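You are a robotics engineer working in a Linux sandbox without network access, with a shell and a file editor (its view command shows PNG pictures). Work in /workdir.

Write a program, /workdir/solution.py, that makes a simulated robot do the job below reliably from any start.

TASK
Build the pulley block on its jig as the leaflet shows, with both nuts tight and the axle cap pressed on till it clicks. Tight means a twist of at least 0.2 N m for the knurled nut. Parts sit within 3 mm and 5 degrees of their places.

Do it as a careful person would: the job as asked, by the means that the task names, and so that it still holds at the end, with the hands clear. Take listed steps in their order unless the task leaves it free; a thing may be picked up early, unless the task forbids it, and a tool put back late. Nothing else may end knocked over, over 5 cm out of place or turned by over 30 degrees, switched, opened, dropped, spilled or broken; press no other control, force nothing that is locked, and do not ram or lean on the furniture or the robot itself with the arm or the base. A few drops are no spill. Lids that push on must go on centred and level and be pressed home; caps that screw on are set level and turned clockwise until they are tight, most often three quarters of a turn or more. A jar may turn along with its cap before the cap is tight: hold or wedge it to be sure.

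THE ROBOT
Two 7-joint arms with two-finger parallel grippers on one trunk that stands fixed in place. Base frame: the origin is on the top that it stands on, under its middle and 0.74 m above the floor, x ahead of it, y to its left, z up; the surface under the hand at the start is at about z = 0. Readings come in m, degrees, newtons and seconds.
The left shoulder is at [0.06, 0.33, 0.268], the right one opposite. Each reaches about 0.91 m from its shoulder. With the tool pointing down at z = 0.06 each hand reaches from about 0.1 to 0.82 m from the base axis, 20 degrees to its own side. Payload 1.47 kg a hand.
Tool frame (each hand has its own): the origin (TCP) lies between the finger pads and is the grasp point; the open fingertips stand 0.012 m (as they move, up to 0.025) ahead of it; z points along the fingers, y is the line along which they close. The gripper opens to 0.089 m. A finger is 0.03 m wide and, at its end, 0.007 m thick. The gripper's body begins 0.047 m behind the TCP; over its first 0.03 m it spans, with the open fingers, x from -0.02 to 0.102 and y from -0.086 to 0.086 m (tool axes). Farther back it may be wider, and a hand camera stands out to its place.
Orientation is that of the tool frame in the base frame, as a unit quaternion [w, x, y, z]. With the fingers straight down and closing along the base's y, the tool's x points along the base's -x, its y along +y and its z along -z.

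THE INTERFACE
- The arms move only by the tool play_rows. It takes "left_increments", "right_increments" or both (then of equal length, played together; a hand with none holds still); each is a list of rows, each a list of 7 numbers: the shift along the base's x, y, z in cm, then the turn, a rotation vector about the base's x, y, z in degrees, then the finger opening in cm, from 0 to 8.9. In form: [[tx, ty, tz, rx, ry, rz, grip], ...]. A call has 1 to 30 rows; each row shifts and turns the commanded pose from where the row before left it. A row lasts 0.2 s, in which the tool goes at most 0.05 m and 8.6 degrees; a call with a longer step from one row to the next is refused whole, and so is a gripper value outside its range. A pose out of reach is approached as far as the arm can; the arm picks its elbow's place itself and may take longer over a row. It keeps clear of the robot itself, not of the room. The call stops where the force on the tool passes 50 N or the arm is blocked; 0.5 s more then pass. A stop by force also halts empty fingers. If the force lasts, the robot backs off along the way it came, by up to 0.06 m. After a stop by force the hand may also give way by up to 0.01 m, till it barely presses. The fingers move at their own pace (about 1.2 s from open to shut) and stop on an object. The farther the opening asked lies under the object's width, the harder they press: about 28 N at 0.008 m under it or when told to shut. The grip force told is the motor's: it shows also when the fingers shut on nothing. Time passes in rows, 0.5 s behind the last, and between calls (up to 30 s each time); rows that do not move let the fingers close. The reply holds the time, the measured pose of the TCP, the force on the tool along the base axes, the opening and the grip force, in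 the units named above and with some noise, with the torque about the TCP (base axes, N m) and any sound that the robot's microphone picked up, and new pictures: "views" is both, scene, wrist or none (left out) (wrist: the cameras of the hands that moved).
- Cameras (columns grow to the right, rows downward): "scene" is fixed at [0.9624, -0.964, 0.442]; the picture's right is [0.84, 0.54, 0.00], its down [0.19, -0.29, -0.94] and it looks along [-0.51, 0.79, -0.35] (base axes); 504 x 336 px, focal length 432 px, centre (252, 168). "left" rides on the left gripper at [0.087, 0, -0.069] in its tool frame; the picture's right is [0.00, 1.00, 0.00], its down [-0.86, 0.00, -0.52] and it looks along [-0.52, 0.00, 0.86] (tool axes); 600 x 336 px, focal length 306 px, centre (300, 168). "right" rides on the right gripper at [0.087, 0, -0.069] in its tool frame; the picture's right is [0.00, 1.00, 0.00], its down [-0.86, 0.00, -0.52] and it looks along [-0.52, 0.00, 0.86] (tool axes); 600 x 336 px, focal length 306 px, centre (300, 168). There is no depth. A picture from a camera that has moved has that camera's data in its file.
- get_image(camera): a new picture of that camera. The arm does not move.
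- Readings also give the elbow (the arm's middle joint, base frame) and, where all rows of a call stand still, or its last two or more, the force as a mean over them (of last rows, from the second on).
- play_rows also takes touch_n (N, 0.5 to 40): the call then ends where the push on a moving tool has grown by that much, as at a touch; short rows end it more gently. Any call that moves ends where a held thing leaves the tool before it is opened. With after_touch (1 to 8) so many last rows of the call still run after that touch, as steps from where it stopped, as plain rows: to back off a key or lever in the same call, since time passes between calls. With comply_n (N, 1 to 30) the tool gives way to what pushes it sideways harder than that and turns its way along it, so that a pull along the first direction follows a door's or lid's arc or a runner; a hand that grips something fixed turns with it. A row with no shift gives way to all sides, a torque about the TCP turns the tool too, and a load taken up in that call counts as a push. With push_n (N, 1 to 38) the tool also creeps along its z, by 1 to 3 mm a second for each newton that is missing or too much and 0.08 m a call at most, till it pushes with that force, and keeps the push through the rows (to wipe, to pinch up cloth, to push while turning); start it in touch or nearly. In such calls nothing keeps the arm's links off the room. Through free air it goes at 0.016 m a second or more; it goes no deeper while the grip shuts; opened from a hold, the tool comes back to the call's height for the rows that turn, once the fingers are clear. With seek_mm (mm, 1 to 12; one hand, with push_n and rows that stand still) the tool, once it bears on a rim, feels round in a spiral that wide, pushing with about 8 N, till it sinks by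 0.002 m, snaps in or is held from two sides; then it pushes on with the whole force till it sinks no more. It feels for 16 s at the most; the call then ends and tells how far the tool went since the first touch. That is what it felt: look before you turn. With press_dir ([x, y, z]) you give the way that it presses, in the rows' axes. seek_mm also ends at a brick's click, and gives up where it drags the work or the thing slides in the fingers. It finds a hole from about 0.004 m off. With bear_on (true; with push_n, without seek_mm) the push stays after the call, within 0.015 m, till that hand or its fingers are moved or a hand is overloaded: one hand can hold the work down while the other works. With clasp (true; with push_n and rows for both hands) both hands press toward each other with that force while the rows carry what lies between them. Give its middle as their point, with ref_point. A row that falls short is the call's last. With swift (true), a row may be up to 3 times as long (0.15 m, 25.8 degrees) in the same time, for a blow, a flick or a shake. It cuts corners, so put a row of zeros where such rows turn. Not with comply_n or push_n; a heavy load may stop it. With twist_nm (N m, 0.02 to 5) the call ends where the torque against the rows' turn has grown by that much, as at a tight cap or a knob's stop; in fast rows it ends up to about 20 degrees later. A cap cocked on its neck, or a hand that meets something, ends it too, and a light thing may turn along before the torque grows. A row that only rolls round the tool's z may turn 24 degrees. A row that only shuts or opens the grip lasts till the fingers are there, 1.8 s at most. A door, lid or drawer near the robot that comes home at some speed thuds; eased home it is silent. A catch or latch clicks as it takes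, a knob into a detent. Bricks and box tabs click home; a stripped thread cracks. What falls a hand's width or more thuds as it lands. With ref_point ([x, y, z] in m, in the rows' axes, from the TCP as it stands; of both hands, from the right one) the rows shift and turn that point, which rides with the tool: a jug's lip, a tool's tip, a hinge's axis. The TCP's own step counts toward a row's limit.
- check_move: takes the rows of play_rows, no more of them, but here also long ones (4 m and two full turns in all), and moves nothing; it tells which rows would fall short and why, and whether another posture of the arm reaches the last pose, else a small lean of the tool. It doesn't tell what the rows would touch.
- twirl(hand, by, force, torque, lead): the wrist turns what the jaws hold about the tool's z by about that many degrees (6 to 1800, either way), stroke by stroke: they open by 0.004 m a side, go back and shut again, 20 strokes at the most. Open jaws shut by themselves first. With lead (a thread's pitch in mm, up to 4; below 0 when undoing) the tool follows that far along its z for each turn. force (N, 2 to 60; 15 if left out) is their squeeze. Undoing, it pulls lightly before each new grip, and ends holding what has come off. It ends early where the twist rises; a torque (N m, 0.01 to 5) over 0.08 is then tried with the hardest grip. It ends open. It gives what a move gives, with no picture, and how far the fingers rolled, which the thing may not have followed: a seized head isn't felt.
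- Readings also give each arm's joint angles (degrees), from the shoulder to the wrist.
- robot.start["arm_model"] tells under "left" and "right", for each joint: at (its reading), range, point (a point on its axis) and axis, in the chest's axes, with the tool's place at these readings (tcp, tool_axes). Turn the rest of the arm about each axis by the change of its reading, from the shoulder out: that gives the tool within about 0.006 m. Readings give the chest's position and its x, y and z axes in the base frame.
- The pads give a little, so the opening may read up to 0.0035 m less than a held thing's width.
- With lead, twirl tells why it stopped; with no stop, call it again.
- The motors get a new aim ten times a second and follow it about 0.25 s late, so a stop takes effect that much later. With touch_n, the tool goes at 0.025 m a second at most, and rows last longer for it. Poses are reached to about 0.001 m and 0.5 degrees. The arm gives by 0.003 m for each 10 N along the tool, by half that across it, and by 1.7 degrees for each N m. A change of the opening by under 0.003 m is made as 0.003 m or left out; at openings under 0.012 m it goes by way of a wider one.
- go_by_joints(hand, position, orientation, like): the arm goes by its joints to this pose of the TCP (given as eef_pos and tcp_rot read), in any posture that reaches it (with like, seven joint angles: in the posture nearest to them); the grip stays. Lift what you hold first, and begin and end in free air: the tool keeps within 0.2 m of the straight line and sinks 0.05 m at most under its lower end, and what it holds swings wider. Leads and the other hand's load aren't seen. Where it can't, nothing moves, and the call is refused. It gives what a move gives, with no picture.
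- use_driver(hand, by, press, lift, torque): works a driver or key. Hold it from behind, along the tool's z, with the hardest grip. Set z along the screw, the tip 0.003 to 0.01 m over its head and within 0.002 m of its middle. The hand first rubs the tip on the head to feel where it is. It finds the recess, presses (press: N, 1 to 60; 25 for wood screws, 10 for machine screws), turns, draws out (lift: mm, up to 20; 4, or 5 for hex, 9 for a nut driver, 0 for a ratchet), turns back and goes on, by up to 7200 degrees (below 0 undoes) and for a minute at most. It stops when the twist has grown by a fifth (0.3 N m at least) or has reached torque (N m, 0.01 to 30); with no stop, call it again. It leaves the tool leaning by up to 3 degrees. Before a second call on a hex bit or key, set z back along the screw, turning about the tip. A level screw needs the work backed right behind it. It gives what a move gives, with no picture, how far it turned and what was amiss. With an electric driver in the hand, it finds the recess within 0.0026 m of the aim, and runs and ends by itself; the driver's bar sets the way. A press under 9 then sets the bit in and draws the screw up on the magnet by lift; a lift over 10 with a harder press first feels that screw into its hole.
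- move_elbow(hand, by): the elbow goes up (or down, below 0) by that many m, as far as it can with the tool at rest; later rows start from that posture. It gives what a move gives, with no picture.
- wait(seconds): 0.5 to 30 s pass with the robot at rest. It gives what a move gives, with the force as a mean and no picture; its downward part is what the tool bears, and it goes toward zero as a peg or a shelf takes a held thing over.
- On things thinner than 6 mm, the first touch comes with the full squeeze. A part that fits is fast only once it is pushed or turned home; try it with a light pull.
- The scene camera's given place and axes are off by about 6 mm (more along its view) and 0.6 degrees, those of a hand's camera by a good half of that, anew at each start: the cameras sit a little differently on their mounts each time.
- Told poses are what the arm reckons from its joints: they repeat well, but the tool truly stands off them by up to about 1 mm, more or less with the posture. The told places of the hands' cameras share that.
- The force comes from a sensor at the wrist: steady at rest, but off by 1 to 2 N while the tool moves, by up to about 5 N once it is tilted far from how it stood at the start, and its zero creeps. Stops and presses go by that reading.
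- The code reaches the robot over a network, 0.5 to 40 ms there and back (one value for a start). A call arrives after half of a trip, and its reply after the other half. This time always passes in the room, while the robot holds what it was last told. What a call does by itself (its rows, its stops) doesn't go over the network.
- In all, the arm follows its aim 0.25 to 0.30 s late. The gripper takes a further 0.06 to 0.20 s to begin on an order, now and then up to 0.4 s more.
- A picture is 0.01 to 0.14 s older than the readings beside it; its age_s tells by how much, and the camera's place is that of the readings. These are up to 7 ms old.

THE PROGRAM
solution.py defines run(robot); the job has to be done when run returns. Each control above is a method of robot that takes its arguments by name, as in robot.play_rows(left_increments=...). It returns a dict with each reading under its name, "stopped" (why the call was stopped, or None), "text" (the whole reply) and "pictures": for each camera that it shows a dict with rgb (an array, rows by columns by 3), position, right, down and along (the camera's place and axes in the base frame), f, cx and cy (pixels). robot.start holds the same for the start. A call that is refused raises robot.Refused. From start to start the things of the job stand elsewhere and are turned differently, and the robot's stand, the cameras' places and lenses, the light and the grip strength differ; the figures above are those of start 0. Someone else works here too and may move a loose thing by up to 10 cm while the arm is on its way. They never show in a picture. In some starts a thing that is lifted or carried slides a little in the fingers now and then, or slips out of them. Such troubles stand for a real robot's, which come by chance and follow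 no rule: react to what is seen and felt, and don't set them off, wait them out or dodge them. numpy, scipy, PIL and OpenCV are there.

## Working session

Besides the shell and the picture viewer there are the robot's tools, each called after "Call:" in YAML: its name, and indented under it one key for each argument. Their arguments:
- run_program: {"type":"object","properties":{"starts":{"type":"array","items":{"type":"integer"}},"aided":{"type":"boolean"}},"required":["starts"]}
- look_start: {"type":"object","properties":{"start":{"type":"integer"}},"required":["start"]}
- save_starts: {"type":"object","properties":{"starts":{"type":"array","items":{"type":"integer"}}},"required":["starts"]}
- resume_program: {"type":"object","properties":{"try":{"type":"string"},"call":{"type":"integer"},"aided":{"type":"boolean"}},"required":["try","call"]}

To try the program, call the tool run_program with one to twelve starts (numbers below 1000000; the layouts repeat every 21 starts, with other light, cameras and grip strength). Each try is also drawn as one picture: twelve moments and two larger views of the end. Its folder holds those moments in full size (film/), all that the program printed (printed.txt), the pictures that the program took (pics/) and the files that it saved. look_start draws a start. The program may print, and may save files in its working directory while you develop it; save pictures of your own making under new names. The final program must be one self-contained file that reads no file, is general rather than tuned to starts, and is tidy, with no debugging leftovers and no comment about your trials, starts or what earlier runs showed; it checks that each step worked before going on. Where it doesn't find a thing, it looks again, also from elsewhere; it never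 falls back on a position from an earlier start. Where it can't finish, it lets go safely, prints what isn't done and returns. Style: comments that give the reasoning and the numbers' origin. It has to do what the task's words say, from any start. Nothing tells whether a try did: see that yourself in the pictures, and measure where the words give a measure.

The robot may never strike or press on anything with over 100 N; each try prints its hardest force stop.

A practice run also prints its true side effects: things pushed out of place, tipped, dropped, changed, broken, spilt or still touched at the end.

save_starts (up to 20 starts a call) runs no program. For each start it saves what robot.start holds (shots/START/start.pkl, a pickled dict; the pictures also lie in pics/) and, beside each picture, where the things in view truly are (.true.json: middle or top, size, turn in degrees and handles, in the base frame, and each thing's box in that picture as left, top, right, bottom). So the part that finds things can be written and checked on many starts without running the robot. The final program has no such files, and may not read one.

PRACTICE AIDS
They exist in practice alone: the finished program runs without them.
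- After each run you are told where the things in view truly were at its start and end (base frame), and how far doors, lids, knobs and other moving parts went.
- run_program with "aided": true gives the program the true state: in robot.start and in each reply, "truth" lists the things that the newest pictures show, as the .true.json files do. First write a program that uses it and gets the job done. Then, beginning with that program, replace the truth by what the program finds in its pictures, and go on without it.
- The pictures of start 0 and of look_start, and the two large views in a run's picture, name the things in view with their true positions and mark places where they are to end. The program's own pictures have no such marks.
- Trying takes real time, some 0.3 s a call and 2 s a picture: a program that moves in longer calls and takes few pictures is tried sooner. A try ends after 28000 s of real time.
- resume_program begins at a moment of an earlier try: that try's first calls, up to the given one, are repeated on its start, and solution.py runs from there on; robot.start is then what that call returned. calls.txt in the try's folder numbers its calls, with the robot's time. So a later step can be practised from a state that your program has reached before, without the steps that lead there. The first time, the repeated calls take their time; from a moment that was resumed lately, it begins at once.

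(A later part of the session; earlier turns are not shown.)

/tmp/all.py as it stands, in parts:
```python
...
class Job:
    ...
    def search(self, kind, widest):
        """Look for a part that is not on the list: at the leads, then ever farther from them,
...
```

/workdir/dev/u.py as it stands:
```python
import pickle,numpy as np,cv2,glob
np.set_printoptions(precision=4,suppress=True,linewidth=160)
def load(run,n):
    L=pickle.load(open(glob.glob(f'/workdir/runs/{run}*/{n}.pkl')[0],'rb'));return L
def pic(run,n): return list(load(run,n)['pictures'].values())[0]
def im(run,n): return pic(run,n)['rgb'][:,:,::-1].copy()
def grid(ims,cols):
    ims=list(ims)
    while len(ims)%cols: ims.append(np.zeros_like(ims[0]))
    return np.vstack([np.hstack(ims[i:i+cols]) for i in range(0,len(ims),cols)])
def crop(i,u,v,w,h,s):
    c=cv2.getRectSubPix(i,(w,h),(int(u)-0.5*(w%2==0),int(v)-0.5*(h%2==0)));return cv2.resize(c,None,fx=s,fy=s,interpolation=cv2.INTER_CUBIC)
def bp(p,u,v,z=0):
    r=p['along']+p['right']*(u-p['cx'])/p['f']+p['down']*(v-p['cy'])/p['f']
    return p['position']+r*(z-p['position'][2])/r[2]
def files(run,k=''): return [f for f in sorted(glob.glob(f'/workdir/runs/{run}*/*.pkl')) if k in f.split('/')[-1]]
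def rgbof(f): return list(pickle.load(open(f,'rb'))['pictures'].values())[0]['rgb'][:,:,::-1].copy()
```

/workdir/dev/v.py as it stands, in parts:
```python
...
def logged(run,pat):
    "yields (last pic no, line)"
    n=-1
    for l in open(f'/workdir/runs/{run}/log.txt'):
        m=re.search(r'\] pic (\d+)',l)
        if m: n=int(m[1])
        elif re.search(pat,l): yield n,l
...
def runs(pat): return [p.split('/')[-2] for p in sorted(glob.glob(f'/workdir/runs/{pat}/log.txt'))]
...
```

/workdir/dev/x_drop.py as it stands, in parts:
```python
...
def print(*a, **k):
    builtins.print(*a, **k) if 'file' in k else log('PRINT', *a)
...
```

Call:
run_program:
  starts: [3,4,5,6,8,9,10,12,13,15,16,20]
  aided: true

```text
start 3: the program ran to its end; ended at 4337 s after 2188 calls; force stops 0; side effects: none; picture: runs/020_start3/film.png
truly, at the start (base frame, m): bronze bush middle [0.627, 0.206, 0.008], turned 95.0 degrees; iron sheave middle [0.612, 0.421, 0.007], turned -52.0 degrees; steel spacer middle [0.399, 0.108, 0.008], turned 88.0 degrees; steel spacer middle [0.313, 0.092, 0.008], turned -78.0 degrees; divider plate middle [0.528, -0.208, 0.02], turned 87.0 degrees; bronze bush middle [0.567, 0.064, 0.008], turned -87.0 degrees; iron sheave middle [0.439, 0.384, 0.007], turned 68.0 degrees; load hook middle [0.529, -0.368, 0.008], turned -23.0 degrees; rope eye middle [0.303, -0.418, 0.008], turned -63.0 degrees; divider plate middle [0.445, -0.22, 0.02], turned 91.0 degrees; bronze bush middle [0.349, 0.179, 0.008], turned 111.0 degrees; iron sheave middle [0.474, 0.474, 0.007], turned 128.0 degrees; steel spacer middle [0.6, 0.349, 0.008], turned -112.0 degrees; steel spacer middle [0.471, 0.292, 0.008], turned -158.0 degrees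; outer cheek middle [0.356, -0.22, 0.02], turned 90.0 degrees; flat washer middle [0.377, -0.085, 0.016], turned 86.0 degrees
truly, at the end (base frame, m): bronze bush middle [0.627, 0.206, 0.008], turned 95.0 degrees; iron sheave middle [0.48, 0.049, 0.073], turned -143.0 degrees; steel spacer middle [0.335, 0.105, 0.008], turned 146.0 degrees; divider plate middle [0.48, 0.05, 0.046], turned 90.0 degrees; iron sheave middle [0.48, 0.05, 0.035], turned -38.0 degrees; load hook middle [0.481, 0.14, 0.055], turned 90.0 degrees; rope eye middle [0.48, -0.016, 0.055], turned 92.0 degrees; divider plate middle [0.48, 0.05, 0.065], turned 90.0 degrees; iron sheave middle [0.48, 0.05, 0.054], turned 21.0 degrees; steel spacer middle [0.479, 0.002, 0.074], turned -22.0 degrees; outer cheek middle [0.48, 0.051, 0.083], turned 89.0 degrees; flat washer middle [0.479, 0.003, 0.087], turned -155.0 degrees; flat washer middle [0.481, 0.098, 0.085], turned -11.0 degrees; knurled nut middle [0.36, 0.12, 0.007], turned -16.0 degrees; knurled nut middle [0.481, 0.098, 0.101], turned -104.0 degrees; axle cap middle [0.637, 0.152, 0.008], turned 40.0 degrees
LOST the bush on the axle at 66 mm has not worked in 15 goes
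LOST the spacer on the left stud at 66 mm has not worked in 15 goes
LOST the nut on the left stud at 88 mm has not worked in 15 goes
LOST the cap on the axle at 86 mm has not worked in 15 goes
drops 11 t 4337.1

start 4: the program ran to its end; ended at 4447 s after 2362 calls; force stops 0; side effects: none; picture: runs/020_start4/film.png
truly, at the start (base frame, m): bronze bush middle [0.516, 0.41, 0.008], turned 19.0 degrees; iron sheave middle [0.351, 0.314, 0.007], turned -9.0 degrees; steel spacer middle [0.51, 0.346, 0.008], turned 60.0 degrees; steel spacer middle [0.41, 0.084, 0.008], turned -156.0 degrees; divider plate middle [0.55, -0.202, 0.02], turned 89.0 degrees; bronze bush middle [0.331, -0.029, 0.008], turned -90.0 degrees; iron sheave middle [0.36, 0.412, 0.007], turned -121.0 degrees; load hook middle [0.477, -0.412, 0.008], turned 134.0 degrees; rope eye middle [0.299, -0.427, 0.008], turned -169.0 degrees; divider plate middle [0.445, -0.22, 0.02], turned 91.0 degrees; bronze bush middle [0.42, 0.521, 0.008], turned 152.0 degrees; iron sheave middle [0.583, 0.316, 0.007], turned 26.0 degrees; steel spacer middle [0.632, 0.041, 0.008], turned -71.0 degrees; steel spacer middle [0.453, 0.377, 0.008], turned -73.0 degrees; outer cheek middle [0.356, -0.22, 0.02], turned 90.0 degrees; flat washer middle [0.387, -0.083, 0.016], turned 86.0 degrees
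truly, at the end (base frame, m): bronze bush middle [0.516, 0.41, 0.008], turned 19.0 degrees; iron sheave middle [0.48, 0.05, 0.054], turned 166.0 degrees; divider plate middle [0.48, 0.049, 0.065], turned -90.0 degrees; bronze bush middle [0.508, 0.113, 0.031], turned 133.0 degrees; iron sheave middle [0.481, 0.048, 0.073], turned 154.0 degrees; load hook middle [0.481, 0.141, 0.055], turned 90.0 degrees; rope eye middle [0.48, -0.016, 0.055], turned 90.0 degrees; divider plate middle [0.48, 0.05, 0.046], turned 90.0 degrees; bronze bush middle [0.42, 0.521, 0.008], turned 152.0 degrees; iron sheave middle [0.481, 0.05, 0.035], turned 120.0 degrees; steel spacer middle [0.48, 0.002, 0.074], turned -131.0 degrees; outer cheek middle [0.48, 0.049, 0.084], turned 90.0 degrees; flat washer middle [0.48, 0.002, 0.087], turned 176.0 degrees; flat washer middle [0.42, -0.006, 0.001], turned 22.0 degrees; knurled nut middle [0.48, 0.098, 0.102], turned -60.0 degrees; knurled nut middle [0.48, 0.002, 0.102], turned -11.0 degrees
LOST the bush on the axle at 28 mm has not worked in 15 goes
LOST the bush on the axle at 47 mm has not worked in 15 goes
LOST the bush on the axle at 66 mm has not worked in 15 goes
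LOST the washer on the left stud at 86 mm has not worked in 15 goes
LOST the cap on the axle at 86 mm has not worked in 15 goes
drops 11 t 4446.7

start 5: the program ran to its end; ended at 3716 s after 2007 calls; force stops 2, the hardest at 50 N; side effects: none; picture: runs/020_start5/film.png
truly, at the start (base frame, m): bronze bush middle [0.486, 0.457, 0.008], turned 0.0 degrees; iron sheave middle [0.603, 0.131, 0.007], turned -100.0 degrees; steel spacer middle [0.407, 0.163, 0.008], turned -27.0 degrees; steel spacer middle [0.547, 0.457, 0.008], turned 27.0 degrees; divider plate middle [0.534, -0.22, 0.02], turned 88.0 degrees; bronze bush middle [0.334, 0.503, 0.008], turned -75.0 degrees; iron sheave middle [0.358, 0.366, 0.007], turned -9.0 degrees; load hook middle [0.598, -0.039, 0.008], turned 121.0 degrees; rope eye middle [0.268, -0.343, 0.008], turned -119.0 degrees; divider plate middle [0.454, -0.234, 0.02], turned 94.0 degrees; bronze bush middle [0.355, 0.296, 0.008], turned 126.0 degrees; iron sheave middle [0.225, 0.318, 0.007], turned -41.0 degrees; steel spacer middle [0.326, 0.12, 0.008], turned -9.0 degrees; steel spacer middle [0.365, 0.435, 0.008], turned 74.0 degrees; outer cheek middle [0.356, -0.22, 0.02], turned 90.0 degrees; flat washer middle [0.382, -0.068, 0.006], turned 92.0 degrees
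truly, at the end (base frame, m): iron sheave middle [0.48, 0.048, 0.035], turned -175.0 degrees; steel spacer middle [0.547, 0.457, 0.008], turned 27.0 degrees; divider plate middle [0.48, 0.048, 0.046], turned 90.0 degrees; iron sheave middle [0.48, 0.049, 0.073], turned -100.0 degrees; load hook middle [0.48, 0.139, 0.055], turned 90.0 degrees; rope eye middle [0.48, -0.017, 0.055], turned 90.0 degrees; divider plate middle [0.48, 0.048, 0.065], turned 90.0 degrees; iron sheave middle [0.48, 0.047, 0.054], turned 165.0 degrees; outer cheek middle [0.481, 0.048, 0.084], turned 89.0 degrees; flat washer middle [0.3, -0.007, 0.001], turned -139.0 degrees; flat washer middle [0.48, 0.0, 0.087], turned -2.0 degrees; knurled nut middle [0.576, 0.261, 0.007], turned 102.0 degrees; knurled nut middle [0.48, 0.0, 0.102], turned -142.0 degrees; axle cap middle [0.419, 0.308, 0.008], turned 28.0 degrees
LOST the bush on the axle at 47 mm has not worked in 15 goes
LOST the spacer on the left stud at 66 mm has not worked in 15 goes
LOST the washer on the left stud at 86 mm has not worked in 15 goes
LOST the nut on the left stud at 88 mm has not worked in 15 goes
LOST the cap on the axle at 86 mm has not worked in 15 goes
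drops 9 t 3715.5

start 6: the program ran to its end; ended at 3808 s after 2102 calls; force stops 1, the hardest at 50 N; side effects: none; picture: runs/020_start6/film.png
truly, at the start (base frame, m): bronze bush middle [0.47, 0.357, 0.008], turned 147.0 degrees; iron sheave middle [0.327, 0.199, 0.007], turned -71.0 degrees; steel spacer middle [0.599, 0.214, 0.008], turned -142.0 degrees; steel spacer middle [0.549, 0.426, 0.008], turned -21.0 degrees; divider plate middle [0.534, -0.27, 0.02], turned 88.0 degrees; bronze bush middle [0.614, 0.268, 0.008], turned -97.0 degrees; iron sheave middle [0.281, 0.355, 0.007], turned -76.0 degrees; load hook middle [0.518, -0.493, 0.008], turned -5.0 degrees; rope eye middle [0.366, -0.403, 0.008], turned 160.0 degrees; divider plate middle [0.444, -0.256, 0.02], turned 95.0 degrees; bronze bush middle [0.391, 0.182, 0.008], turned -5.0 degrees; iron sheave middle [0.381, 0.315, 0.007], turned 3.0 degrees; steel spacer middle [0.554, 0.082, 0.008], turned 116.0 degrees; steel spacer middle [0.472, 0.295, 0.008], turned 147.0 degrees; outer cheek middle [0.356, -0.27, 0.02], turned 90.0 degrees; flat washer middle [0.392, -0.134, 0.016], turned 91.0 degrees
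truly, at the end (base frame, m): iron sheave middle [0.481, -0.002, 0.035], turned -133.0 degrees; steel spacer middle [0.598, 0.184, 0.008], turned 97.0 degrees; divider plate middle [0.48, 0.0, 0.046], turned 90.0 degrees; bronze bush middle [0.583, -0.054, 0.007], turned 153.0 degrees; iron sheave middle [0.48, -0.002, 0.073], turned 7.0 degrees; load hook middle [0.451, 0.078, 0.055], turned 134.0 degrees; rope eye middle [0.479, -0.067, 0.055], turned 89.0 degrees; divider plate middle [0.48, -0.001, 0.065], turned 90.0 degrees; iron sheave middle [0.481, -0.001, 0.054], turned -87.0 degrees; outer cheek middle [0.48, -0.002, 0.083], turned 90.0 degrees; flat washer middle [0.337, -0.104, 0.001], turned -176.0 degrees; flat washer middle [0.48, -0.049, 0.087], turned 22.0 degrees; knurled nut middle [0.441, 0.092, 0.058], turned -9.0 degrees; knurled nut middle [0.481, 0.047, 0.102], turned -48.0 degrees; axle cap middle [0.48, -0.001, 0.094], turned 27.0 degrees
LOST the bush on the axle at 66 mm has not worked in 15 goes
LOST the spacer on the left stud at 66 mm has not worked in 15 goes
LOST the washer on the left stud at 86 mm has not worked in 15 goes
drops 13 t 3807.6

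start 8: the program ran to its end; ended at 2366 s after 1368 calls; force stops 0; side effects: block nut on the floor; picture: runs/020_start8/film.png
truly, at the start (base frame, m): bronze bush middle [0.56, -0.003, 0.008], turned -43.0 degrees; iron sheave middle [0.422, 0.522, 0.007], turned 56.0 degrees; steel spacer middle [0.636, 0.228, 0.008], turned -16.0 degrees; steel spacer middle [0.436, 0.439, 0.008], turned -38.0 degrees; divider plate middle [0.534, -0.22, 0.02], turned 88.0 degrees; bronze bush middle [0.286, 0.217, 0.008], turned -144.0 degrees; iron sheave middle [0.228, 0.373, 0.007], turned -23.0 degrees; load hook middle [0.517, -0.433, 0.008], turned -145.0 degrees; rope eye middle [0.381, -0.389, 0.008], turned 107.0 degrees; divider plate middle [0.445, -0.22, 0.02], turned 91.0 degrees; bronze bush middle [0.431, 0.258, 0.008], turned 14.0 degrees; iron sheave middle [0.513, 0.459, 0.007], turned -132.0 degrees; steel spacer middle [0.591, 0.081, 0.008], turned -117.0 degrees; steel spacer middle [0.35, 0.297, 0.008], turned 39.0 degrees; outer cheek middle [0.356, -0.22, 0.02], turned 90.0 degrees; flat washer middle [0.376, -0.084, 0.016], turned 86.0 degrees
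truly, at the end (base frame, m): iron sheave middle [0.48, 0.05, 0.054], turned -64.0 degrees; divider plate middle [0.48, 0.05, 0.065], turned 90.0 degrees; iron sheave middle [0.48, 0.05, 0.035], turned -73.0 degrees; load hook middle [0.48, 0.141, 0.055], turned 90.0 degrees; rope eye middle [0.48, -0.015, 0.055], turned 90.0 degrees; divider plate middle [0.48, 0.051, 0.046], turned 90.0 degrees; iron sheave middle [0.48, 0.049, 0.073], turned 124.0 degrees; outer cheek middle [0.48, 0.05, 0.084], turned 90.0 degrees; flat washer middle [0.421, -0.046, 0.001], turned 81.0 degrees; flat washer middle [0.35, -0.027, 0.001], turned 111.0 degrees; knurled nut middle [0.48, 0.098, 0.102], turned 119.0 degrees; axle cap middle [0.48, 0.05, 0.094], turned 114.0 degrees
LOST the washer on the right stud at 86 mm has not worked in 15 goes
LOST the washer on the left stud at 86 mm has not worked in 15 goes
drops 14 t 2366.4

start 9: the program ran to its end; ended at 5598 s after 3156 calls; force stops 0; side effects: none; picture: runs/020_start9/film.png
truly, at the start (base frame, m): bronze bush middle [0.531, 0.442, 0.008], turned -64.0 degrees; iron sheave middle [0.4, 0.17, 0.007], turned 23.0 degrees; steel spacer middle [0.501, 0.256, 0.008], turned 80.0 degrees; steel spacer middle [0.568, 0.084, 0.008], turned -85.0 degrees; divider plate middle [0.534, -0.32, 0.02], turned 88.0 degrees; bronze bush middle [0.618, 0.195, 0.008], turned -134.0 degrees; iron sheave middle [0.249, 0.311, 0.007], turned -105.0 degrees; load hook middle [0.45, -0.586, 0.008], turned 64.0 degrees; rope eye middle [0.331, -0.086, 0.008], turned 88.0 degrees; divider plate middle [0.445, -0.32, 0.02], turned 91.0 degrees; bronze bush middle [0.354, 0.287, 0.008], turned -120.0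 degrees; iron sheave middle [0.571, 0.375, 0.007], turned -8.0 degrees; steel spacer middle [0.586, 0.233, 0.008], turned 102.0 degrees; steel spacer middle [0.222, 0.389, 0.008], turned -129.0 degrees; outer cheek middle [0.356, -0.32, 0.02], turned 90.0 degrees; flat washer middle [0.385, -0.186, 0.016], turned 91.0 degrees
truly, at the end (base frame, m): iron sheave middle [0.48, -0.051, 0.035], turned -41.0 degrees; steel spacer middle [0.512, 0.0, 0.032], turned 143.0 degrees; divider plate middle [0.48, -0.051, 0.064], turned 90.0 degrees; iron sheave middle [0.48, -0.051, 0.054], turned 166.0 degrees; load hook middle [0.48, 0.04, 0.055], turned 90.0 degrees; rope eye middle [0.412, 0.013, 0.014], turned -124.0 degrees; divider plate middle [0.48, -0.051, 0.046], turned 90.0 degrees; iron sheave middle [0.48, -0.05, 0.073], turned -89.0 degrees; steel spacer middle [0.222, 0.389, 0.008], turned -129.0 degrees; outer cheek middle [0.48, -0.051, 0.084], turned 90.0 degrees; flat washer middle [0.452, -0.096, 0.025], turned -145.0 degrees; flat washer middle [0.388, -0.143, 0.006], turned 98.0 degrees; knurled nut middle [0.632, -0.149, 0.007], turned -107.0 degrees; knurled nut middle [0.571, -0.132, 0.007], turned -112.0 degrees; axle cap middle [0.48, -0.051, 0.094], turned -69.0 degrees
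LOST the spacer on the left stud at 28 mm has not worked in 15 goes
LOST no rope eye was found on the bench
LOST the spacer on the left stud at 66 mm has not worked in 15 goes
LOST the washer on the right stud at 86 mm has not worked in 15 goes
LOST the washer on the left stud at 86 mm has not worked in 15 goes
LOST the rope eye on the right stud at 47 mm has not worked in 15 goes
LOST the rope eye on the right stud at 47 mm has not worked in 15 goes
drops 9 t 5598.0

start 10: the program ran to its end; ended at 3427 s after 1958 calls; force stops 0; side effects: block sheave was dropped, not set down; block cheek was dropped, not set down; block eye was dropped, not set down; block sheave was dropped, not set down; block sheave was dropped, not set down; picture: runs/020_start10/film.png
truly, at the start (base frame, m): bronze bush middle [0.447, 0.164, 0.008], turned -91.0 degrees; iron sheave middle [0.455, 0.446, 0.007], turned 42.0 degrees; steel spacer middle [0.355, 0.076, 0.008], turned -115.0 degrees; steel spacer middle [0.571, -0.017, 0.008], turned 179.0 degrees; divider plate middle [0.534, -0.32, 0.02], turned 88.0 degrees; iron sheave middle [0.459, 0.326, 0.007], turned 125.0 degrees; load hook middle [0.502, -0.457, 0.008], turned -30.0 degrees; rope eye middle [0.26, -0.503, 0.008], turned -164.0 degrees; divider plate middle [0.445, -0.32, 0.02], turned 91.0 degrees; bronze bush middle [0.593, 0.244, 0.008], turned 122.0 degrees; iron sheave middle [0.211, 0.328, 0.007], turned -123.0 degrees; steel spacer middle [0.593, 0.041, 0.008], turned -134.0 degrees; steel spacer middle [0.33, 0.02, 0.008], turned -42.0 degrees; outer cheek middle [0.356, -0.32, 0.02], turned 90.0 degrees; flat washer middle [0.383, -0.185, 0.016], turned 90.0 degrees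; flat washer middle [0.383, -0.125, 0.016], turned 90.0 degrees
truly, at the end (base frame, m): iron sheave middle [0.481, -0.051, 0.073], turned -41.0 degrees; divider plate middle [0.481, -0.05, 0.046], turned 90.0 degrees; bronze bush middle [0.446, 0.177, 0.008], turned -116.0 degrees; iron sheave middle [0.48, -0.05, 0.035], turned 110.0 degrees; load hook middle [0.48, 0.041, 0.055], turned 90.0 degrees; rope eye middle [0.48, -0.115, 0.055], turned 91.0 degrees; divider plate middle [0.48, -0.05, 0.065], turned 90.0 degrees; bronze bush middle [0.593, 0.244, 0.008], turned 122.0 degrees; iron sheave middle [0.481, -0.05, 0.054], turned 145.0 degrees; outer cheek middle [0.48, -0.05, 0.084], turned 90.0 degrees; flat washer middle [0.48, -0.003, 0.087], turned -143.0 degrees; flat washer middle [0.48, -0.098, 0.087], turned -153.0 degrees; knurled nut middle [0.481, -0.002, 0.102], turned 92.0 degrees; knurled nut middle [0.48, -0.098, 0.102], turned -137.0 degrees; axle cap middle [0.48, -0.05, 0.094], turned -152.0 degrees
LOST the bush on the axle at 47 mm has not worked in 15 goes
LOST the bush on the axle at 66 mm has not worked in 15 goes
drops 12 t 3426.5

start 12: the program ran to its end; ended at 3623 s after 2051 calls; force stops 0; side effects: block divider was dropped, not set down; block eye was dropped, not set down; block sheave was dropped, not set down; block sheave was dropped, not set down; block sheave was dropped, not set down; picture: runs/020_start12/film.png
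truly, at the start (base frame, m): bronze bush middle [0.572, -0.013, 0.008], turned -132.0 degrees; iron sheave middle [0.385, 0.251, 0.007], turned 72.0 degrees; steel spacer middle [0.627, 0.011, 0.008], turned -6.0 degrees; steel spacer middle [0.483, 0.386, 0.008], turned 73.0 degrees; divider plate middle [0.547, -0.283, 0.02], turned 90.0 degrees; bronze bush middle [0.331, -0.046, 0.008], turned -20.0 degrees; iron sheave middle [0.618, 0.396, 0.007], turned 123.0 degrees; load hook middle [0.584, -0.487, 0.008], turned -95.0 degrees; rope eye middle [0.386, -0.413, 0.008], turned 173.0 degrees; divider plate middle [0.435, -0.286, 0.02], turned 93.0 degrees; bronze bush middle [0.454, 0.27, 0.008], turned -24.0 degrees; iron sheave middle [0.409, 0.401, 0.007], turned -76.0 degrees; steel spacer middle [0.55, 0.264, 0.008], turned -175.0 degrees; steel spacer middle [0.567, 0.039, 0.008], turned 48.0 degrees; outer cheek middle [0.356, -0.27, 0.02], turned 90.0 degrees; flat washer middle [0.382, -0.134, 0.016], turned 90.0 degrees
truly, at the end (base frame, m): iron sheave middle [0.479, -0.001, 0.035], turned -4.0 degrees; steel spacer middle [0.48, 0.048, 0.074], turned -38.0 degrees; divider plate middle [0.48, 0.0, 0.065], turned 90.0 degrees; bronze bush middle [0.48, 0.0, 0.074], turned 24.0 degrees; iron sheave middle [0.48, 0.0, 0.073], turned 47.0 degrees; load hook middle [0.469, 0.09, 0.055], turned 105.0 degrees; rope eye middle [0.48, -0.065, 0.055], turned 90.0 degrees; divider plate middle [0.48, 0.0, 0.045], turned 90.0 degrees; bronze bush middle [0.468, 0.11, 0.055], turned 44.0 degrees; iron sheave middle [0.48, 0.0, 0.053], turned -153.0 degrees; steel spacer middle [0.48, -0.048, 0.074], turned -127.0 degrees; steel spacer middle [0.494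, 0.065, 0.031], turned -146.0 degrees; outer cheek middle [0.424, -0.143, 0.022], turned 83.0 degrees; flat washer middle [0.48, -0.047, 0.083], turned 161.0 degrees; flat washer middle [0.48, 0.049, 0.083], turned 165.0 degrees; knurled nut middle [0.335, 0.043, 0.007], turned -65.0 degrees
LOST the bush on the axle at 28 mm has not worked in 15 goes
LOST the spacer on the left stud at 28 mm has not worked in 15 goes
LOST the outer cheek on the axle at 82 mm has not worked in 15 goes
LOST the nut on the left stud at 88 mm has not worked in 15 goes
drops 14 t 3622.6

start 13: the program ran to its end; ended at 2707 s after 1588 calls; force stops 0; side effects: block sheave on the floor; picture: runs/020_start13/film.png
truly, at the start (base frame, m): bronze bush middle [0.303, 0.002, 0.008], turned -37.0 degrees; iron sheave middle [0.576, 0.5, 0.007], turned 63.0 degrees; steel spacer middle [0.29, 0.097, 0.008], turned -102.0 degrees; steel spacer middle [0.368, 0.157, 0.008], turned -138.0 degrees; divider plate middle [0.534, -0.27, 0.02], turned 88.0 degrees; bronze bush middle [0.305, 0.16, 0.008], turned -87.0 degrees; iron sheave middle [0.388, 0.235, 0.007], turned -87.0 degrees; load hook middle [0.513, -0.486, 0.008], turned -126.0 degrees; rope eye middle [0.354, -0.414, 0.008], turned -140.0 degrees; divider plate middle [0.454, -0.257, 0.02], turned 89.0 degrees; bronze bush middle [0.442, 0.445, 0.008], turned 114.0 degrees; iron sheave middle [0.515, 0.236, 0.007], turned -81.0 degrees; steel spacer middle [0.398, 0.121, 0.008], turned 32.0 degrees; steel spacer middle [0.485, 0.408, 0.008], turned 74.0 degrees; outer cheek middle [0.362, -0.285, 0.02], turned 89.0 degrees; flat washer middle [0.39, -0.137, 0.016], turned 87.0 degrees
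truly, at the end (base frame, m): iron sheave middle [0.481, 0.0, 0.054], turned -45.0 degrees; divider plate middle [0.48, 0.0, 0.065], turned 90.0 degrees; iron sheave middle [0.481, -0.001, 0.035], turned -168.0 degrees; load hook middle [0.481, 0.091, 0.055], turned 89.0 degrees; rope eye middle [0.479, -0.066, 0.055], turned 90.0 degrees; divider plate middle [0.48, 0.0, 0.046], turned -90.0 degrees; outer cheek middle [0.48, -0.001, 0.084], turned 90.0 degrees; flat washer middle [0.48, -0.048, 0.087], turned -179.0 degrees; flat washer middle [0.36, -0.079, 0.011], turned 87.0 degrees; knurled nut middle [0.481, 0.048, 0.102], turned -45.0 degrees; knurled nut middle [0.48, -0.048, 0.102], turned 14.0 degrees; axle cap middle [0.48, 0.0, 0.094], turned 65.0 degrees
LOST no sheave was found on the bench
LOST the washer on the left stud at 86 mm has not worked in 15 goes
drops 10 t 2707.0

start 15: the program ran to its end; ended at 5103 s after 2967 calls; force stops 0; side effects: block eye on the floor; picture: runs/020_start15/film.png
truly, at the start (base frame, m): bronze bush middle [0.355, 0.054, 0.008], turned 97.0 degrees; iron sheave middle [0.51, 0.334, 0.007], turned 115.0 degrees; steel spacer middle [0.434, 0.428, 0.008], turned -55.0 degrees; steel spacer middle [0.571, 0.0, 0.008], turned -91.0 degrees; divider plate middle [0.534, -0.22, 0.02], turned 88.0 degrees; bronze bush middle [0.605, 0.078, 0.008], turned -152.0 degrees; iron sheave middle [0.519, 0.463, 0.007], turned -162.0 degrees; load hook middle [0.507, -0.394, 0.008], turned -123.0 degrees; rope eye middle [0.622, -0.17, 0.008], turned -14.0 degrees; divider plate middle [0.435, -0.204, 0.02], turned 88.0 degrees; bronze bush middle [0.381, 0.452, 0.008], turned 85.0 degrees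; iron sheave middle [0.268, 0.336, 0.007], turned -20.0 degrees; steel spacer middle [0.558, 0.069, 0.008], turned 159.0 degrees; steel spacer middle [0.631, 0.211, 0.008], turned -149.0 degrees; outer cheek middle [0.356, -0.236, 0.02], turned 91.0 degrees; flat washer middle [0.383, -0.085, 0.016], turned 90.0 degrees
truly, at the end (base frame, m): divider plate middle [0.48, 0.051, 0.046], turned 90.0 degrees; load hook middle [0.419, -0.39, 0.008], turned 58.0 degrees; divider plate middle [0.48, 0.05, 0.065], turned 90.0 degrees; steel spacer middle [0.592, 0.063, 0.007], turned 97.0 degrees; outer cheek middle [0.48, 0.05, 0.084], turned 90.0 degrees; flat washer middle [0.48, 0.098, 0.087], turned -165.0 degrees; flat washer middle [0.479, 0.002, 0.087], turned -116.0 degrees; knurled nut middle [0.569, 0.155, 0.007], turned 111.0 degrees; knurled nut middle [0.333, 0.207, 0.007], turned -26.0 degrees; axle cap middle [0.304, 0.049, 0.008], turned -164.0 degrees
LOST no rope eye was found on the bench
LOST the hook on the left stud at 47 mm has not worked in 15 goes
LOST the spacer on the left stud at 66 mm has not worked in 15 goes
LOST the rope eye on the right stud at 47 mm has not worked in 15 goes
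LOST the rope eye on the right stud at 47 mm has not worked in 15 goes
LOST the cap on the axle at 86 mm has not worked in 15 goes
drops 10 t 5103.4

start 16: the program ran to its end; ended at 4068 s after 2265 calls; force stops 0; side effects: none; picture: runs/020_start16/film.png
truly, at the start (base frame, m): bronze bush middle [0.544, 0.08, 0.008], turned -158.0 degrees; iron sheave middle [0.312, 0.26, 0.007], turned -161.0 degrees; steel spacer middle [0.615, 0.063, 0.008], turned 49.0 degrees; steel spacer middle [0.331, 0.118, 0.008], turned -9.0 degrees; divider plate middle [0.522, -0.236, 0.02], turned 88.0 degrees; bronze bush middle [0.38, 0.218, 0.008], turned 78.0 degrees; iron sheave middle [0.442, 0.466, 0.007], turned -159.0 degrees; load hook middle [0.563, -0.418, 0.008], turned 72.0 degrees; rope eye middle [0.398, -0.347, 0.008], turned 35.0 degrees; divider plate middle [0.445, -0.22, 0.02], turned 91.0 degrees; bronze bush middle [0.577, 0.259, 0.008], turned -128.0 degrees; iron sheave middle [0.462, 0.388, 0.007], turned 91.0 degrees; steel spacer middle [0.389, 0.367, 0.008], turned 166.0 degrees; steel spacer middle [0.633, 0.221, 0.008], turned -38.0 degrees; outer cheek middle [0.356, -0.22, 0.02], turned 90.0 degrees; flat washer middle [0.383, -0.085, 0.016], turned 90.0 degrees
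truly, at the end (base frame, m): iron sheave middle [0.48, 0.05, 0.035], turned 175.0 degrees; steel spacer middle [0.48, 0.099, 0.036], turned -12.0 degrees; steel spacer middle [0.48, 0.098, 0.074], turned -100.0 degrees; divider plate middle [0.48, 0.05, 0.046], turned 91.0 degrees; iron sheave middle [0.48, 0.051, 0.054], turned 99.0 degrees; load hook middle [0.481, 0.142, 0.055], turned 89.0 degrees; rope eye middle [0.48, -0.015, 0.055], turned 89.0 degrees; divider plate middle [0.48, 0.05, 0.065], turned 90.0 degrees; iron sheave middle [0.48, 0.05, 0.073], turned -14.0 degrees; steel spacer middle [0.389, 0.367, 0.008], turned 166.0 degrees; steel spacer middle [0.633, 0.221, 0.008], turned -38.0 degrees; outer cheek middle [0.48, 0.051, 0.084], turned 90.0 degrees; flat washer middle [0.48, 0.003, 0.087], turned 88.0 degrees; flat washer middle [0.36, -0.018, 0.01], turned 82.0 degrees; knurled nut middle [0.48, 0.003, 0.102], turned -42.0 degrees; knurled nut middle [0.48, 0.099, 0.102], turned -7.0 degrees
LOST the spacer on the right stud at 28 mm has not worked in 15 goes
LOST the spacer on the right stud at 66 mm has not worked in 15 goes
LOST the spacer on the left stud at 66 mm has not worked in 15 goes
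LOST the washer on the left stud at 86 mm has not worked in 15 goes
drops 13 t 4067.8

start 20: the program ran to its end; ended at 3039 s after 1735 calls; force stops 1, the hardest at 50 N; side effects: block cheek was dropped, not set down; block sheave was dropped, not set down; block eye was dropped, not set down; block sheave was dropped, not set down; picture: runs/020_start20/film.png
truly, at the start (base frame, m): bronze bush middle [0.583, -0.035, 0.008], turned 46.0 degrees; iron sheave middle [0.59, 0.204, 0.007], turned 139.0 degrees; steel spacer middle [0.497, 0.395, 0.008], turned -44.0 degrees; steel spacer middle [0.643, 0.074, 0.008], turned -180.0 degrees; divider plate middle [0.529, -0.205, 0.02], turned 90.0 degrees; bronze bush middle [0.394, 0.234, 0.008], turned 145.0 degrees; iron sheave middle [0.299, 0.402, 0.007], turned 98.0 degrees; load hook middle [0.432, -0.382, 0.008], turned 146.0 degrees; rope eye middle [0.221, -0.262, 0.008], turned -111.0 degrees; divider plate middle [0.445, -0.22, 0.02], turned 91.0 degrees; bronze bush middle [0.376, 0.437, 0.008], turned 81.0 degrees; iron sheave middle [0.582, 0.469, 0.007], turned 44.0 degrees; steel spacer middle [0.641, 0.347, 0.008], turned 87.0 degrees; steel spacer middle [0.51, 0.248, 0.008], turned 115.0 degrees; outer cheek middle [0.356, -0.22, 0.02], turned 90.0 degrees; flat washer middle [0.376, -0.068, 0.006], turned 85.0 degrees
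truly, at the end (base frame, m): bronze bush middle [0.583, -0.035, 0.008], turned 46.0 degrees; iron sheave middle [0.48, 0.05, 0.054], turned 64.0 degrees; steel spacer middle [0.571, 0.09, 0.008], turned 134.0 degrees; divider plate middle [0.48, 0.05, 0.046], turned 90.0 degrees; iron sheave middle [0.48, 0.05, 0.035], turned 13.0 degrees; load hook middle [0.481, 0.141, 0.055], turned 89.0 degrees; rope eye middle [0.481, -0.015, 0.055], turned 91.0 degrees; divider plate middle [0.481, 0.05, 0.065], turned 90.0 degrees; iron sheave middle [0.482, 0.048, 0.073], turned 50.0 degrees; outer cheek middle [0.481, 0.05, 0.083], turned 90.0 degrees; flat washer middle [0.48, 0.098, 0.085], turned -21.0 degrees; flat washer middle [0.481, 0.002, 0.087], turned 16.0 degrees; knurled nut middle [0.638, -0.23, 0.007], turned 90.0 degrees; knurled nut middle [0.48, 0.098, 0.102], turned 17.0 degrees; axle cap middle [0.48, 0.05, 0.094], turned 2.0 degrees
LOST the bush on the axle at 66 mm has not worked in 15 goes
LOST the spacer on the left stud at 66 mm has not worked in 15 goes
drops 13 t 3039.1
```

```bash
cd /workdir
cat > dev/r1.py <<'E'
from v import *
import collections
R=collections.defaultdict(list)
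for run in runs(sys.argv[1]):
    k=-1
    for n,l in logged(run,'RESULT'):
        k+=1;m=re.search(r'RESULT (.*) on the .* mm (\w+) (\w+) (\d+)s',l)
        if m[3]=='drop' or m[2]!='ok' or int(m[4])>75: R[m[1]].append(f"{run.split('start')[1]}/{k}:{m[4]}{'' if m[3]=='drop' else 'p'}{'' if m[2]=='ok' else '!'}")
for k,v in R.items(): print(k,' '.join(v))
E
cd dev; python r1.py '020*'; cat ../runs/020*/log.txt | grep PRINT | sed -E 's/.*PRINT ([a-z ]+) on the.* mm:/\1:/; s/row [0-9]+ //; s/\((left|right) hand\)//; s/; the comm.*//' | sed -E 's/^\[[^]]*\] //' | grep -v harness | sort | uniq -c | sort -rn | head -50
```

```text
sheave 10/1:70 10/6:97 10/11:68 12/1:66 12/6:69 12/11:117 13/1:32 13/6:187 13/11:622p! 15/1:94 15/6:67 16/1:69 16/6:102 20/1:64 20/6:63 20/11:64 3/6:64 3/11:69 4/1:71 4/6:116 4/11:446 5/6:83p 5/11:70 6/1:65 6/11:97 8/1:96 9/1:34 9/11:64
spacer 10/3:106 12/2:83 12/3:143! 12/12:141 12/13:60 13/3:98 13/12:60 13/13:62 15/2:100 15/3:272 15/12:112 15/13:458p! 16/2:400! 16/12:351p! 16/13:698! 20/2:96 20/3:36 20/12:391 20/13:197! 3/2:66 3/12:120 3/13:471! 4/13:234 5/13:474p! 6/2:67 6/3:99 6/12:97 6/13:432p! 8/2:65 8/3:94 8/13:258p 9/2:282 9/3:494p! 9/13:544p!
divider 10/4:94 10/9:63 12/4:67 12/9:105 13/4:226 13/9:66 15/4:196 15/9:225 16/4:102 3/4:74 3/9:72 4/9:152 5/4:100 5/9:72 6/4:69 6/9:100 8/4:72 8/9:83 9/4:71
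bush 10/5:478! 10/10:480p! 12/0:340! 12/5:68 13/5:73 13/10:138 15/10:191 16/0:72 16/5:92 20/5:117 20/10:357p! 3/0:128 3/5:223 3/10:453p! 4/0:268! 4/5:453p! 4/10:596p! 5/5:406! 6/5:155 6/10:421! 8/5:109 8/10:106 9/0:97 9/5:136 9/10:63
rope eye 10/7:175 12/7:117 15/7:950! 16/7:71 20/7:178 4/7:236p 5/7:77p 6/7:79 8/7:119 9/7:1122!
hook 10/8:79p 12/8:104p 15/8:452! 16/8:309 4/8:79 5/8:128 6/8:82p 8/8:97
outer cheek 10/14:331 12/14:680! 16/14:134 20/14:197 4/14:130 8/14:66
washer 10/15:367 10/16:450 12/15:166 12/16:131p 13/16:586p! 15/15:82p 15/16:472p 16/15:578 16/16:550p! 20/15:233 20/16:64 3/15:81p 3/16:160 4/15:213 4/16:511p! 5/16:602! 6/15:211p 6/16:438p! 8/15:157! 8/16:298p! 9/15:494! 9/16:491p!
nut 10/18:64 12/18:863p! 15/17:266p! 15/18:268p! 16/17:71 20/18:540 3/18:1305! 4/17:93 5/17:122 5/18:666! 6/17:327 6/18:659 8/17:185 8/18:111 9/17:312p! 9/18:297p!
cap 10/19:82p 13/19:66 15/19:554p! 16/19:97 3/19:580p! 4/19:486! 5/19:392! 6/19:95 8/19:102 9/19:653p
     68 spacer: the spacer is not where it was seen
     61 washer: the washer is not where it was seen
     60 rope eye: the rope eye was not felt in its place
     58 washer: the washer lies where the fingers do not get at it
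     52 spacer: the spacer lies where the fingers do not get at it
     43 bush: the bush lies where the fingers do not get at it
     37 cap: the cap lies where the fingers do not get at it
     25 spacer: the jaws have not closed on the spacer
     23 nut: the nut is not where it was seen
     21 bush: the bush is not where it was seen
     18 PRINT while getting clear: there is no free place for the washer
     17 cap: the cap is not where it was seen
     14 bush: the jaws have not closed on the bush
     13 nut: the nut has not gone down its pin
     12 washer: stopped in : the held thing left the tool
     12 PRINT The pulley block is built.
      9 washer: there is no free place for the washer
      9 spacer: a finger has met something
      5 rope eye: the rope eye is not where it was seen
      5 cap: a finger has met something
      5 bush: a finger has met something
      4 sheave: the sheave is not where it was seen
      4 divider: a finger has met something
      3 rope eye: the rope eye lies where the fingers do not get at it
      3 PRINT while getting clear: stopped in : the held thing left the tool
      2 washer: the jaws have not closed on the washer
      2 nut: the nut lies where the fingers do not get at it
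      2 nut: a finger has met something
      2 PRINT while getting clear: it found no way there; nothing moved
      1 washer: stopped : the held thing left the tool
      1 spacer: stopped : the held thing left the tool
      1 rope eye: a finger has met something
      1 outer cheek: the outer cheek lies where the fingers do not get at it
      1 outer cheek: the jaws have not closed on the outer cheek
      1 outer cheek: stopped in : the held thing left the tool
      1 nut: the nut has slipped out
      1 hook: the jaws have not closed on the hook
      1 hook: the hook has shifted between the fingers
      1 divider: the jaws have not closed on the divider
      1 divider: stopped in : the held thing left the tool
      1 divider: it found no way there; nothing moved
      1 cap: stopped in : the held thing left the tool
      1 bush: stopped in : the held thing left the tool
      1 bush: stopped : the held thing left the tool
      1 PRINT t 5598.0 calls 3156 pics 1059
      1 PRINT t 5103.4 calls 2967 pics 758
      1 PRINT t 4446.7 calls 2362 pics 756
      1 PRINT t 4337.1 calls 2188 pics 471
      1 PRINT t 4067.8 calls 2265 pics 711
      1 PRINT t 3807.6 calls 2102 pics 538
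```

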